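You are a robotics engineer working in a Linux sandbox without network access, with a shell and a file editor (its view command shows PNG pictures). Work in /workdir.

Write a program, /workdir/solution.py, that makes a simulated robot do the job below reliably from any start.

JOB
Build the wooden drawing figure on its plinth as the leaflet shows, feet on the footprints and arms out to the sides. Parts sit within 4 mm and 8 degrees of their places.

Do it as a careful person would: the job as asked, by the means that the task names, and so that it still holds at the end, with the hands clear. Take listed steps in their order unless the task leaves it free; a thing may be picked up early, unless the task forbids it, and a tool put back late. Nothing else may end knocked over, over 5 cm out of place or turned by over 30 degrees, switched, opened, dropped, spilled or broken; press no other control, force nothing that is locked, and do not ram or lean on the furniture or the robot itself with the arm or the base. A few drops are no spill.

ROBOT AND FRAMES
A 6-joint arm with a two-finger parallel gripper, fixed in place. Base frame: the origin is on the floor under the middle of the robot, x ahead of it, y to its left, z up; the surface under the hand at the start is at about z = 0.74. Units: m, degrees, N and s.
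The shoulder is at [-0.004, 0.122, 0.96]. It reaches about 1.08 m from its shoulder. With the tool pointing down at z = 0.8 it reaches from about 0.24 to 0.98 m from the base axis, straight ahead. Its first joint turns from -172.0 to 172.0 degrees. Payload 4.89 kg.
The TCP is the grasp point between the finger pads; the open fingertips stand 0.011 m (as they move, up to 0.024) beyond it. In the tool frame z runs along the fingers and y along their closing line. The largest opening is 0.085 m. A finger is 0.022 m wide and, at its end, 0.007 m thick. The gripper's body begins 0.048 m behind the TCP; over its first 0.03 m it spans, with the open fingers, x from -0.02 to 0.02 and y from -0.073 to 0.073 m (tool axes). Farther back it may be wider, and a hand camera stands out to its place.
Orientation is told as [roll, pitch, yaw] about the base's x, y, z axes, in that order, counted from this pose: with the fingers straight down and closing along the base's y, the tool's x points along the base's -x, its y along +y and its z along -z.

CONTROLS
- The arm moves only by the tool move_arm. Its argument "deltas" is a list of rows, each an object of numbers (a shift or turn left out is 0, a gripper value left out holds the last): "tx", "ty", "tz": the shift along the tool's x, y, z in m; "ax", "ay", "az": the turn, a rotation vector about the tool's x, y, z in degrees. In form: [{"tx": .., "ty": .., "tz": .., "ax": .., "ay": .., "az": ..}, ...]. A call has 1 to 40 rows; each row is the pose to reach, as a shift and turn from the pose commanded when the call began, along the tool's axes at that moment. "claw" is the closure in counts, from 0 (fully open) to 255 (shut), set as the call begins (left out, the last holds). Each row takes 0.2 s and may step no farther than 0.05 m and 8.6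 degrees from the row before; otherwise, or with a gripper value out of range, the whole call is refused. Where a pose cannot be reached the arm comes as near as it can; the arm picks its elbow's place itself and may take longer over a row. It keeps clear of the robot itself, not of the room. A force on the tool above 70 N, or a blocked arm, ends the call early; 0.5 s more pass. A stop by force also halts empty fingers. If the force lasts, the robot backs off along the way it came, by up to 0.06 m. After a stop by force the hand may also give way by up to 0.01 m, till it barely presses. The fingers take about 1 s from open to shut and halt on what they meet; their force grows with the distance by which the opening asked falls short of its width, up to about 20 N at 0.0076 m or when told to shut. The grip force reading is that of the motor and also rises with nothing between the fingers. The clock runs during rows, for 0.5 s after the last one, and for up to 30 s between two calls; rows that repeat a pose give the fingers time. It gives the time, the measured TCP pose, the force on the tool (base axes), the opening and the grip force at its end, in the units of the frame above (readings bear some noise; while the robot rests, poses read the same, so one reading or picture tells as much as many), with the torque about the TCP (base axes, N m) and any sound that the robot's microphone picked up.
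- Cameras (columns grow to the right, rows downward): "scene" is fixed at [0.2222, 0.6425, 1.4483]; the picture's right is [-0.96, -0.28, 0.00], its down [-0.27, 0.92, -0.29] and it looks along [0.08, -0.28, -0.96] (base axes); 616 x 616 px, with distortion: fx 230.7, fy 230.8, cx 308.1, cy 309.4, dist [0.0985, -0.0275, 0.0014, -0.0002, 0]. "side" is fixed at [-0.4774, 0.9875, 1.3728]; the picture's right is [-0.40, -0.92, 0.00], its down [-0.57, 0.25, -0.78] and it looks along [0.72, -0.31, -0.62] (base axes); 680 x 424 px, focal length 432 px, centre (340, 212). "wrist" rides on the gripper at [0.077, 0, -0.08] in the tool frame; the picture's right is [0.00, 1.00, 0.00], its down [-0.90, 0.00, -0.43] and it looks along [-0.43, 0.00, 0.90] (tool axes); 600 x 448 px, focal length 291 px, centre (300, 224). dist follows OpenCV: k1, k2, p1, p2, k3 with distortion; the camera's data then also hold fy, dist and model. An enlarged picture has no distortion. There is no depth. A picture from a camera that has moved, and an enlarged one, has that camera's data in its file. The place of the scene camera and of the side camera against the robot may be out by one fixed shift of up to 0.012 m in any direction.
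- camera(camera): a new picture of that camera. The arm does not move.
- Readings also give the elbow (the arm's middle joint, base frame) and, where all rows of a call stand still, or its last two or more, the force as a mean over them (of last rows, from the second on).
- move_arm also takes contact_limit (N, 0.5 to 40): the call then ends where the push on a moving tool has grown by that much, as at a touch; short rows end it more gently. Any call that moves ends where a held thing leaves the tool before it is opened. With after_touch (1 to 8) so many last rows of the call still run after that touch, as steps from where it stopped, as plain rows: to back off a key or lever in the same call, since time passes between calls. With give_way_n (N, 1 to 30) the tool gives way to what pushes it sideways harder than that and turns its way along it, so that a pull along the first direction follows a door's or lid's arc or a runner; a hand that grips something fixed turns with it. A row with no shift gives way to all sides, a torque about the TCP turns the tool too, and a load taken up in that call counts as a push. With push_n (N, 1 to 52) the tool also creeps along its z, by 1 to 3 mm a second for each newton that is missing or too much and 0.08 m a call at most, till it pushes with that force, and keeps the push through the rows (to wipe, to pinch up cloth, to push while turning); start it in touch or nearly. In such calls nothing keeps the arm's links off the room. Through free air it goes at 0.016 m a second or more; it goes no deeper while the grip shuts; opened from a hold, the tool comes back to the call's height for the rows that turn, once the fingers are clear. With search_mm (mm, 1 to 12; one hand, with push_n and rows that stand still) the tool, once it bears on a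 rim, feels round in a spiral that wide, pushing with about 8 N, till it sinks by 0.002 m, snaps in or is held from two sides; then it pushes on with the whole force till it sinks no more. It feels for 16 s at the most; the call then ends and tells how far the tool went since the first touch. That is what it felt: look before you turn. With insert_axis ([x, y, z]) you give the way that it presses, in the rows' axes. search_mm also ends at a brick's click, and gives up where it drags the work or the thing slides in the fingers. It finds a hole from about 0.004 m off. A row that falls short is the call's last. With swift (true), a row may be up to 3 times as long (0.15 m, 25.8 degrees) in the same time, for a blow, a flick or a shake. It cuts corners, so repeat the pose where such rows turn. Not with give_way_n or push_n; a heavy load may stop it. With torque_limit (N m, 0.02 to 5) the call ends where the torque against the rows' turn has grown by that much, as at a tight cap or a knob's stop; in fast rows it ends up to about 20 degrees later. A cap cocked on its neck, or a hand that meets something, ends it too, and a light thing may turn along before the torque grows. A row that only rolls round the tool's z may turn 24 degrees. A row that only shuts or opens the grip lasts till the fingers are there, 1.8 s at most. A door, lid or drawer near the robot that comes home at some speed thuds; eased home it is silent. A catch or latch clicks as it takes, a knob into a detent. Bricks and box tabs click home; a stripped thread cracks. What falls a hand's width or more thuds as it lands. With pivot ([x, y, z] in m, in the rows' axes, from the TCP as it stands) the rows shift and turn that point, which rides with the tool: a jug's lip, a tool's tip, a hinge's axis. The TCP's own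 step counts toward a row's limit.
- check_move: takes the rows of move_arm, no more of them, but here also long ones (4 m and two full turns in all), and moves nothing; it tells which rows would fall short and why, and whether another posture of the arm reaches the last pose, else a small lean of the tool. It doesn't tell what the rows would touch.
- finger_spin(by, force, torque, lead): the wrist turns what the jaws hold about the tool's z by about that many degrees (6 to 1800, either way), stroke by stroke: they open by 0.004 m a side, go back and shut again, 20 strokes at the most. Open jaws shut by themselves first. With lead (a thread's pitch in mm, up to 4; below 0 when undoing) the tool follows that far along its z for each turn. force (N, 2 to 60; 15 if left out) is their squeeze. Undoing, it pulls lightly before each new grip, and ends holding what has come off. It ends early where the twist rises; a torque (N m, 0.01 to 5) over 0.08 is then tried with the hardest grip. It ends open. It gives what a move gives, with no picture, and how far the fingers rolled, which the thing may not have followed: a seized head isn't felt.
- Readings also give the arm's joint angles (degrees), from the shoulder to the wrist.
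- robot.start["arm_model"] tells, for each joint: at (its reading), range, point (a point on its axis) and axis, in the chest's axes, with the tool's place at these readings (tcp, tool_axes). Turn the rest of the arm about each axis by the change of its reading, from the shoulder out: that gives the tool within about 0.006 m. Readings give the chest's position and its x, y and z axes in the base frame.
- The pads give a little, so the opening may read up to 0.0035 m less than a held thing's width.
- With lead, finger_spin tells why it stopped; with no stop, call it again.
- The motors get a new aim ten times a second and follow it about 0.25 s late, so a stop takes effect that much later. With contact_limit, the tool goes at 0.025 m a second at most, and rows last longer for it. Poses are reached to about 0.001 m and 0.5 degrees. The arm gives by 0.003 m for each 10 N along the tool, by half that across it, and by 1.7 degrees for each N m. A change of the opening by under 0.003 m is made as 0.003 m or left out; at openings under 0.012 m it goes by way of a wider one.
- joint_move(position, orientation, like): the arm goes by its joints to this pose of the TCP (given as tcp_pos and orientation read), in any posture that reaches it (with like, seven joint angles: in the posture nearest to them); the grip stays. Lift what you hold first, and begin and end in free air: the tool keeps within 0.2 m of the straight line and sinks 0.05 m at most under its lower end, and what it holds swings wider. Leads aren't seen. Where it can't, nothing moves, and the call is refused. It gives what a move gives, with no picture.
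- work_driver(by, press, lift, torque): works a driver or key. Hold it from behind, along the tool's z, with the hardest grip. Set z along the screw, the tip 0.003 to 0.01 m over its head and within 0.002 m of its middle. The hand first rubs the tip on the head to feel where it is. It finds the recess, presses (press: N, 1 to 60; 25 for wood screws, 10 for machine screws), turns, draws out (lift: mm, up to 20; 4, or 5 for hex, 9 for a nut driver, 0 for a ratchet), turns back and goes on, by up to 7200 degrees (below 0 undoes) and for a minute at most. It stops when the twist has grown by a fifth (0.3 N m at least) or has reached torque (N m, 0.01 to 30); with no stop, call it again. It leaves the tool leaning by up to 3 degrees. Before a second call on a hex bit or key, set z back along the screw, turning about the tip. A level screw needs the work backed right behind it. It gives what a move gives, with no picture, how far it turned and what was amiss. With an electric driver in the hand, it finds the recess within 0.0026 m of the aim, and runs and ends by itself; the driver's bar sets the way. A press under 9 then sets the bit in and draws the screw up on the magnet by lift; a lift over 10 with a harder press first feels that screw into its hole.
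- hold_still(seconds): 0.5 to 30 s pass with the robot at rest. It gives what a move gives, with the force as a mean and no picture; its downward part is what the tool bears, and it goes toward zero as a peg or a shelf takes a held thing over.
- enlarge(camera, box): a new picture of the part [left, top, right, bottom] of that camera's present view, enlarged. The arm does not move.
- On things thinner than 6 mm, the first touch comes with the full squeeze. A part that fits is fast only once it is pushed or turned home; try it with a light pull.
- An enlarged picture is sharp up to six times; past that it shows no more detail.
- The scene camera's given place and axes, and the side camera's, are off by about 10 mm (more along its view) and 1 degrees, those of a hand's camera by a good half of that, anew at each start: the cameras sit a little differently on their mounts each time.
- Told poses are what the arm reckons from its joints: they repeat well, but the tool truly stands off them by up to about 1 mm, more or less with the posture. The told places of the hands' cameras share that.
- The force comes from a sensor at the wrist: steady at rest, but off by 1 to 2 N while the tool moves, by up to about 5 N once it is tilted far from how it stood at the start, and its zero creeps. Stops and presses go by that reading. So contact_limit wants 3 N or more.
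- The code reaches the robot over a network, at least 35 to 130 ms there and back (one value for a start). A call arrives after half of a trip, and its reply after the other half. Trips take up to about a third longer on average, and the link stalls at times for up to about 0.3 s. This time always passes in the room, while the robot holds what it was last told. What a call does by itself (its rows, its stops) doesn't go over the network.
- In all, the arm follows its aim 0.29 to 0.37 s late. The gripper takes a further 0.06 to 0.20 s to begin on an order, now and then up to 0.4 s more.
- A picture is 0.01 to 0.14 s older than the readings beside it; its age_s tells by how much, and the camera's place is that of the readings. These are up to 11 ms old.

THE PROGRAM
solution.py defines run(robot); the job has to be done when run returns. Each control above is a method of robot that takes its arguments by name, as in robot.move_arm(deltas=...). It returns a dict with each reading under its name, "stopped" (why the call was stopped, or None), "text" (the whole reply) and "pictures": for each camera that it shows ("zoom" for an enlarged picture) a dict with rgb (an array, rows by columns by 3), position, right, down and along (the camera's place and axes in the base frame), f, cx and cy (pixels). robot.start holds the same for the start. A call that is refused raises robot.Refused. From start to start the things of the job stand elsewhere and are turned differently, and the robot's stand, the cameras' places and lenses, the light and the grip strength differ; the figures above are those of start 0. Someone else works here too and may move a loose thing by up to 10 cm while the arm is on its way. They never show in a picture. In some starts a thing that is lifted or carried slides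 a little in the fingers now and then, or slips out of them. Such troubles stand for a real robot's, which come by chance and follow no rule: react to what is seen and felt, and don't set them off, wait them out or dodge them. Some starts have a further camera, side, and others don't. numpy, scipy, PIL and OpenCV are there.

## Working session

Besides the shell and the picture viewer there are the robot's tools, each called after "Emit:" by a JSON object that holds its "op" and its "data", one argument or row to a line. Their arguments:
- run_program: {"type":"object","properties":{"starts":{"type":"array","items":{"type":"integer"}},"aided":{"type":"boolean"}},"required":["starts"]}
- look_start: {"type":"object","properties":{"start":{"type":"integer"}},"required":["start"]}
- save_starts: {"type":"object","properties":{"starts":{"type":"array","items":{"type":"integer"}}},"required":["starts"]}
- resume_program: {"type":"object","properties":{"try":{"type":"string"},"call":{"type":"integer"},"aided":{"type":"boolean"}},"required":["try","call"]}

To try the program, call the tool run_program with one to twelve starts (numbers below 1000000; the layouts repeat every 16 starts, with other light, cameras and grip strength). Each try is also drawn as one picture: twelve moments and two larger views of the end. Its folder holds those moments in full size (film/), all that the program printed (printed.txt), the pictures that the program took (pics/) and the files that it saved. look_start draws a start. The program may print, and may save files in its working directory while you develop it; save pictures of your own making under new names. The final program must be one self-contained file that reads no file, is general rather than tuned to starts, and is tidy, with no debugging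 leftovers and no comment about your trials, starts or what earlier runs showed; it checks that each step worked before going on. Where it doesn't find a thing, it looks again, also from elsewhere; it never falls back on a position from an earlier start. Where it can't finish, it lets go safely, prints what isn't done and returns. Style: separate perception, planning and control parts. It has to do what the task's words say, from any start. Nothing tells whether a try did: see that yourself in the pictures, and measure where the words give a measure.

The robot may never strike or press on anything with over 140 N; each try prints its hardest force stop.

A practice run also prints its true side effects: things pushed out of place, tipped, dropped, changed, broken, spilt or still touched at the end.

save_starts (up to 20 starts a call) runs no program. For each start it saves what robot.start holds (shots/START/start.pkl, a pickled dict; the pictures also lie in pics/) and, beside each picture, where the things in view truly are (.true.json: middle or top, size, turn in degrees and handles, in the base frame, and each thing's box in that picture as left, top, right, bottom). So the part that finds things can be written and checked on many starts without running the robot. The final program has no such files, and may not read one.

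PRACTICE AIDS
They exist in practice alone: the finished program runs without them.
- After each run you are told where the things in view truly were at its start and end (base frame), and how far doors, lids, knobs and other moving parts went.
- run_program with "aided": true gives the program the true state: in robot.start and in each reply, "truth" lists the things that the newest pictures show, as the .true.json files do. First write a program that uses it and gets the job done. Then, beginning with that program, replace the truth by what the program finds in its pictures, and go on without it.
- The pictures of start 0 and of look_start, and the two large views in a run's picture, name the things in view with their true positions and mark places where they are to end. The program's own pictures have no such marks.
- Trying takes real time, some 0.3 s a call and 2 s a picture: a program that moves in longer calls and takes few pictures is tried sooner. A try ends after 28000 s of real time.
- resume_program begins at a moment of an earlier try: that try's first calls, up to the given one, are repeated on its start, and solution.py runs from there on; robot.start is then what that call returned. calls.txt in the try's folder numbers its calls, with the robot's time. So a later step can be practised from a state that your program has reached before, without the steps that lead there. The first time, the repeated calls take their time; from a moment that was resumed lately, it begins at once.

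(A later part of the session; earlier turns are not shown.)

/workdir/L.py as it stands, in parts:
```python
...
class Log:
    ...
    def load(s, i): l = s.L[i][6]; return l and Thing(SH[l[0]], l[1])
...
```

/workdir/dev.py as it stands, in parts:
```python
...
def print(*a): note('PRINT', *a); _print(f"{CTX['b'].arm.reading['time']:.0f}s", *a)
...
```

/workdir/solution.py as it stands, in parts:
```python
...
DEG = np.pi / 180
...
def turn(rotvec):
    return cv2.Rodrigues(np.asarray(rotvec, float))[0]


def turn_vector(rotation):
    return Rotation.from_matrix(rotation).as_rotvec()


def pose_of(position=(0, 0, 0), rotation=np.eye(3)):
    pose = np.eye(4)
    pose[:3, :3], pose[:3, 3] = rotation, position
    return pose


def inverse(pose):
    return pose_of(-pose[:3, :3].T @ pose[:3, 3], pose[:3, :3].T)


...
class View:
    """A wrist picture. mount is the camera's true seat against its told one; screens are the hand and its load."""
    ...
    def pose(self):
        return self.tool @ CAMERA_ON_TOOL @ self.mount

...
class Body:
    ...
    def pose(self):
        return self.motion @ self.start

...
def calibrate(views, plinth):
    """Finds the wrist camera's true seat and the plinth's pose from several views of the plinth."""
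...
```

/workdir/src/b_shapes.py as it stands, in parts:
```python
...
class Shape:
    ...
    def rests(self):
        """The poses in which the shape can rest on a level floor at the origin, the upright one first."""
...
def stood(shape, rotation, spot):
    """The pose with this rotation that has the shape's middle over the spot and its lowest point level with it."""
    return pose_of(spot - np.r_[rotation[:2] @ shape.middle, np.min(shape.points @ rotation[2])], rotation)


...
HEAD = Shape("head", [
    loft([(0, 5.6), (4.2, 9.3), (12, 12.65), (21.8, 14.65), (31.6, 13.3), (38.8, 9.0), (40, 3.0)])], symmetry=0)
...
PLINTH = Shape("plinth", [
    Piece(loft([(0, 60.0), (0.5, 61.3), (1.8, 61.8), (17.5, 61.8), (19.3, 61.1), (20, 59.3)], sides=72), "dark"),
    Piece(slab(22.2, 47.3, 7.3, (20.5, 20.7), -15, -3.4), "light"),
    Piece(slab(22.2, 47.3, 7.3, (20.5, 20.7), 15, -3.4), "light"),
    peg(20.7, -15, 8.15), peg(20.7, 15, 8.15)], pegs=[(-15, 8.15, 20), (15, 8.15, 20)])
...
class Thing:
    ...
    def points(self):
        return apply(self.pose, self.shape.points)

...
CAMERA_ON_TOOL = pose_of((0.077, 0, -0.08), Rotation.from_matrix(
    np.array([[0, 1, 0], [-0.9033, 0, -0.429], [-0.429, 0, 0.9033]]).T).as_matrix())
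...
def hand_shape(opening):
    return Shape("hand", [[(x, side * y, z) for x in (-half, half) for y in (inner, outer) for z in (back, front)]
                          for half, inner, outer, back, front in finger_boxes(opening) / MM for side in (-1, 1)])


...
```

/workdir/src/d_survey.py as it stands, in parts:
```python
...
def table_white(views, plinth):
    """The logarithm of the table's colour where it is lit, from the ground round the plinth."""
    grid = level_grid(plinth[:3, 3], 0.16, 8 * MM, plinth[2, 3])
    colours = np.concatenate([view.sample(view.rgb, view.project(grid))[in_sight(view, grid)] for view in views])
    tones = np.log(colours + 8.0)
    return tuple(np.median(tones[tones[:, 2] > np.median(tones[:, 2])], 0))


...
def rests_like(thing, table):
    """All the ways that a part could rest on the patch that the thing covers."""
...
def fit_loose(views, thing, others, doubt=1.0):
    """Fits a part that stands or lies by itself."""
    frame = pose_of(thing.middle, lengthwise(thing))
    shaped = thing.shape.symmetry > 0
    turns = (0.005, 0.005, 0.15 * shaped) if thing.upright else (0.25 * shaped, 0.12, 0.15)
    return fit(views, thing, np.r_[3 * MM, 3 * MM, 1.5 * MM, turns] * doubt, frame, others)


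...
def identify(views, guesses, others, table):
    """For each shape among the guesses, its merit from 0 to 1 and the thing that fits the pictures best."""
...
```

```bash
cd /workdir && sed -n '/^class Fitter/,$p' src/c_vision.py | head -150; ls runs/049_start215/pics | grep png | head -60 | tr '\n' ' '
```

```text
class Fitter:
    """Fits bodies to pictures: a random search for the rough pose, then least squares on the edges."""

    def __init__(self, views, bodies, others=()):
        self.views, self.bodies = views, bodies
        self.things = [body.thing for body in bodies] + list(others)
        self.random = np.random.default_rng(0)

    def outlines(self, body, spacing):
        for each in self.bodies:
            each.thing.pose = each.pose
        for view in self.views:
            scale = view.pixel_size(body.thing.pose[:3, 3])
            points, normals, looks = outline(view, body.thing, self.things, max(2.0, spacing / scale))
            if len(points):
                yield view, scale, points, normals, looks, max(2.0 * scale, spacing)

    def sweep(self, body, share, grain):
        """Tries many poses round the present one and keeps the one whose outline meets most edges."""
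        tries = np.r_[[np.zeros(6)], self.random.normal(size=(500, 6)) * body.spread * share]
        score = -0.5 * np.sum(((body.state + tries) / body.spread) ** 2, 1)
        stiff = [each for each in self.bodies if each.parent is body and each.spread[3] < body.spread[3] / 2]
        for view, scale, points, normals, looks, _ in (found for each in [body, *stiff]
                                                       for found in self.outlines(each, 2.5 * MM)):
            flows = [motion_rows(points, picture_slopes(view, points, np.tile(axis, (len(points), 1))),
                                 body.frame_now) * (view.focal / view.local(points)[:, 2:]) for axis in np.eye(2)]
            pixels = view.project(points) + np.stack([tries @ flow.T for flow in flows], -1)
            span = max(1.0, grain / scale)
            inner, outer = (view.sample(view.tones(0.6 * span), pixels + k * span * normals) for k in (-1, 1))
            for look in set(looks):
                these = looks == look
                score += 3 * np.sum(edge_strength(inner[:, these], outer[:, these], look, view.grain)
                                    * plausibility(inner[:, these], look), 1)
        body.state = body.state + tries[score.argmax()]

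    def measure(self, reach, with_mount):
        """For all outline points: motion rows, edge offsets (m), edge weights, owner, length and pixel size."""
        found = []
        for index, body in enumerate(self.bodies):
            for view, scale, points, normals, looks, spacing in self.outlines(body, 0.7 * MM):
                offsets, weights = find_edges(view, view.project(points), normals, looks, max(3, reach / scale))
                best = np.argsort(-weights, 1)[:, :4]
                slopes = picture_slopes(view, points, normals)
                rows = np.zeros((len(points), len(self.bodies) + 1, 6))
                link = body
                while link is not None:
                    rows[:, self.bodies.index(link)] = motion_rows(points, slopes, link.frame_now)
                    link = link.parent
                rows[:, -1] = -motion_rows(points, slopes, view.pose) * with_mount
                sizes = view.local(points)[:, 2] / view.focal
                found.append((rows.reshape(len(points), -1), np.take_along_axis(offsets, best, 1) * sizes[:, None],
                              np.take_along_axis(weights, best, 1), np.full(len(points), index),
                              np.full(len(points), spacing), sizes))
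        return [np.concatenate(column) for column in zip(*found)]

    def refine(self, reach, mount_state=None):
        """One round of least squares, in which each outline point draws toward the edges near it."""
        found = self.measure(reach, mount_state is not None)
        if not found:
            return np.zeros(6)
        rows, offsets, weights, owner, lengths, sizes = found
        state = np.concatenate([body.state for body in self.bodies] + [np.zeros(6) if mount_state is None
                                                                        else mount_state])
        prior = 1 / np.concatenate([body.spread for body in self.bodies] + [MOUNT_SPREAD]) ** 2
        finest = np.maximum(0.15 * MM, 0.6 * sizes)
        step = np.zeros(len(state))
        for width in np.geomspace(0.5 * reach, 0.2 * reach, 8):
            width = np.maximum(width, finest)
            pull = weights * np.exp(-0.5 * ((offsets - (rows @ step)[:, None]) / width[:, None]) ** 2)
            total = pull.sum(1)
            aim = np.sum(pull * offsets, 1) / (total + 1e-9)
            trust = total / (total + 0.15) * lengths / (6 * MM) / np.maximum(0.5 * width, 1.5 * finest) ** 2
            normal = rows.T @ (trust[:, None] * rows) + np.diag(prior)
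            step = np.linalg.solve(normal, rows.T @ (trust * aim) - prior * state)
        misses = np.abs(offsets - (rows @ step)[:, None]) / np.maximum(0.3 * MM, sizes)[:, None]
        closely, roughly = (np.clip(np.max(weights * (misses < most), 1) / 0.25, 0, 1) * lengths for most in (1, 2.5))
        for index, body in enumerate(self.bodies):
            body.state = body.state + step[6 * index:6 * index + 6]
            body.length = lengths[owner == index].sum()
            body.support = closely[owner == index].sum() / (body.length + 1e-6)
            body.presence = roughly[owner == index].sum() / (body.length + 1e-6)
        return step[-6:]

    def run(self, search=True):
        for body in self.bodies if search else ():
            lever = np.linalg.norm(apply(body.start, body.thing.shape.points) - body.frame[:3, 3], axis=1).max()
            size = max(body.spread[:3].max(), 0.6 * lever * body.spread[3:].max())
            share = 1.0
            while share * size > 0.9 * MM:
                self.sweep(body, share, np.clip(0.4 * share * size, 0.6 * MM, 2.5 * MM))
                share *= 0.5
        for reach in (2.0, 1.2, 0.8):
            self.refine(reach * MM)
        return self.bodies


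def fit(views, thing, spread, frame=None, others=()):
    return Fitter(views, [Body(thing, spread, frame)], [other for other in others if other is not thing]).run()[0]


def calibrate(views, plinth):
    """Finds the wrist camera's true seat and the plinth's pose from several views of the plinth."""
    body = Body(plinth, [0.02, 0.02, 0.01, 0, 0, 0.3])
    fitter, state = Fitter(views, [body]), np.zeros(6)
    for reach in (14, 12, 9, 6, 4, 2, 1.2, 0.8):
        for view in views:
            view.mount = pose_of(state[:3], turn(state[3:]))
        state = state + fitter.refine(reach * MM, state)
    return pose_of(state[:3], turn(state[3:])), body


000_scene.png 000_side.png 000_wrist.png 005_zoom.png 006_zoom.png 010_zoom.png 011_zoom.png 013_zoom.png 014_zoom.png 017_zoom.png 018_zoom.png 020_zoom.png 021_zoom.png 024_zoom.png 025_zoom.png 027_zoom.png 028_zoom.png 031_zoom.png 032_zoom.png 034_zoom.png 035_zoom.png 038_zoom.png 040_zoom.png 043_zoom.png 045_zoom.png 048_zoom.png 052_zoom.png 053_zoom.png 054_zoom.png 055_zoom.png 056_zoom.png 057_zoom.png 058_zoom.png 059_zoom.png 062_zoom.png 063_zoom.png 066_zoom.png 067_zoom.png 068_zoom.png 069_zoom.png 070_zoom.png 071_zoom.png 072_zoom.png 074_zoom.png 075_zoom.png 076_zoom.png 077_zoom.png 080_zoom.png 081_zoom.png 082_zoom.png 083_zoom.png 084_zoom.png 085_zoom.png 086_zoom.png 087_zoom.png 089_zoom.png 090_zoom.png 091_zoom.png 092_zoom.png 093_zoom.png 
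```

```bash
cd /workdir && cat > q2.py <<'EOF'
import cv2, numpy as np, json, pickle
from solution import *
np.set_printoptions(precision=2, suppress=True, linewidth=200)
d='runs/049_start215/pics/'
def V(n, mount=np.eye(4), white=(0.,0.,0.), opening=.085):
    j=json.load(open(d+'%03d_zoom.json'%n)); rgb=cv2.imread(d+'%03d_zoom.png'%n)[...,::-1].copy()
    R=np.c_[j['right'],j['down'],j['along']]; u,_,vt=np.linalg.svd(R)
    tool=pose_of(j['position'],u@vt)@inverse(CAMERA_ON_TOOL)
    v=View(dict(rgb=rgb,f=j['f'],cx=j['cx'],cy=j['cy']),tool,mount,[Thing(hand_shape(opening),tool)]); v.white=white
    return v
if __name__=='__main__':
    wide=[V(n) for n in (10,13,17,20,24,27,31,34)]; close=[V(n) for n in (11,14,18,21,25,28,32,35,38,40,43,45,48)]
    pl=Thing(PLINTH,pose_of((.201,.64,.74),turn(Z*-45*DEG)))
    white=table_white(wide,pl.pose)
    for v in close: v.white=white
    for _ in range(2):
        mount,b=calibrate(close,pl); pl=Thing(PLINTH,b.pose)
    print('mount',mount[:3,3]*1000,turn_vector(mount[:3,:3])*1000,'plinth',b.pose[:3,3]*1000,b.support,white)
    table=b.pose[2,3]
    pickle.dump((mount,white,table,b.pose),open('/tmp/c215.pkl','wb'))
    for far,near in (((431,433,436),(438,440)),((474,476,478),(481,483)),((517,519,521),(523,525)),((592,594,596),())):
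        fv=[V(n,mount,white) for n in far]; nv=[V(n,mount,white,.042) for n in near]
        g=Thing(HEAD,stood(HEAD,HEAD.rests[1][:3,:3],np.array((-.135 if near else -.18,1.055,table))))
        m,t=identify(fv,rests_like(g,table),[],table)[HEAD]
        print(far,'merit',round(m,2),t.middle*1000,t.pose[:3,2],'bottom',round((t.points[:,2].min()-table)*1000,1))
        if not near: continue
        for k in range(2):
            b=fit_loose(nv,t,[]); n=fit_loose(nv[-1:],Thing(HEAD,b.pose),[],.1)
            t=Thing(HEAD,b.pose)
            print('   near',round(b.support,2),round(b.presence,2),round(n.presence,2),t.middle*1000,t.pose[:3,2],'bottom',round((t.points[:,2].min()-table)*1000,1))
    print([r[:3,2] for r in HEAD.rests])
EOF
python3 q2.py; grep -n "^def rests_like" -A12 src/d_survey.py; grep -n "^def lengthwise" -A8 src/d_survey.py; grep -n "^HEAD" -A4 src/b_shapes.py
```

```text
mount [ 1.46 -0.16  0.64] [-1.82  8.82  4.45] plinth [201.51 639.07 740.31] 0.8885631772231802 (np.float64(4.976733742420574), np.float64(5.030437921392435), np.float64(5.043425116919247))
(431, 433, 436) merit 0.63 [-135.68 1055.5   757.68] [0.75 0.66 0.01] bottom 2.7
   near 0.87 0.95 1.0 [-134.92 1053.6   758.22] [ 0.74  0.68 -0.01] bottom 3.3
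   near 0.87 0.94 1.0 [-134.93 1053.57  758.25] [ 0.73  0.68 -0.01] bottom 3.3
(474, 476, 478) merit 0.67 [-135.47 1055.71  758.04] [ 0.73  0.68 -0.02] bottom 3.1
   near 0.86 0.94 1.0 [-135.13 1053.3   758.44] [ 0.73  0.68 -0.01] bottom 3.5
   near 0.86 0.94 1.0 [-135.13 1053.28  758.46] [ 0.73  0.68 -0.02] bottom 3.5
(517, 519, 521) merit 0.62 [-135.89 1055.99  757.59] [ 0.74  0.68 -0.01] bottom 2.6
   near 0.86 0.94 1.0 [-134.92 1053.44  758.41] [ 0.73  0.68 -0.02] bottom 3.5
   near 0.86 0.94 1.0 [-134.92 1053.42  758.45] [ 0.73  0.68 -0.02] bottom 3.5
(592, 594, 596) merit 0.41 [-179.96 1057.01  757.83] [ 0.67  0.71 -0.21] bottom 2.4
[array([-0.,  0.,  1.]), array([-0.51, -0.84,  0.2 ]), array([ 0.,  0., -1.])]
249:def rests_like(thing, table):
250-    """All the ways that a part could rest on the patch that the thing covers."""
251-    def patch(other):
252-        local = other.points @ lengthwise(thing)
253-        return lengthwise(thing) @ (*(local.min(0) + local.max(0))[:2] / 2, max(local[:, 2].min(), table))
254-
255-    for rest, half in itertools.product(thing.shape.rests, (0, np.pi)):
256-        rotation = lengthwise(thing) @ turn(Z * half) @ lengthwise(Thing(thing.shape, rest)).T
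257-        other = Thing(thing.shape, pose_of(Z * table, rotation) @ rest)
258-        yield Thing(thing.shape, shifted(other.pose, patch(thing) - patch(other)))
259-
260-
261-def fit_loose(views, thing, others, doubt=1.0):
243:def lengthwise(thing):
244-    """The rotation about the vertical that takes x along a thing's length, as seen from above."""
245-    length = np.linalg.svd((thing.points - thing.middle)[:, :2], full_matrices=False)[2][0]
246-    return turn(Z * np.arctan2(length[1], length[0]))
247-
248-
249-def rests_like(thing, table):
250-    """All the ways that a part could rest on the patch that the thing covers."""
251-    def patch(other):
131:HEAD = Shape("head", [
132-    loft([(0, 5.6), (4.2, 9.3), (12, 12.65), (21.8, 14.65), (31.6, 13.3), (38.8, 9.0), (40, 3.0)])], symmetry=0)
133-UPPER_ARM = Shape("upper arm", [
134-    loft([(0, 6.6), (2, 8.2), (4.5, 9.2), (7.5, 9.88), (10, 9.8), (12.5, 9.2), (15, 7.65), (17, 5.15), (18.35, 1.4)]),
135-    loft([(6, 5.9), (18.6, 8.15), (32.6, 7.85), (45, 6.3)])[:, ::-1] + (0, 0, 8.85),
```

```bash
cd /workdir && cmp solution.py runs/049_start217/solution.py && cmp solution.py runs/046_start208/solution.py && echo "final file = the file of all 12 tries"; grep -c "development hooks" solution.py; cat runs/04[679]_*/printed.txt | grep -E -o "slipped out|has slid|is built|Not done" | sort | uniq -c
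```

```text
final file = the file of all 12 tries
0
      1 Not done
      5 has slid
     11 is built
      8 slipped out
```

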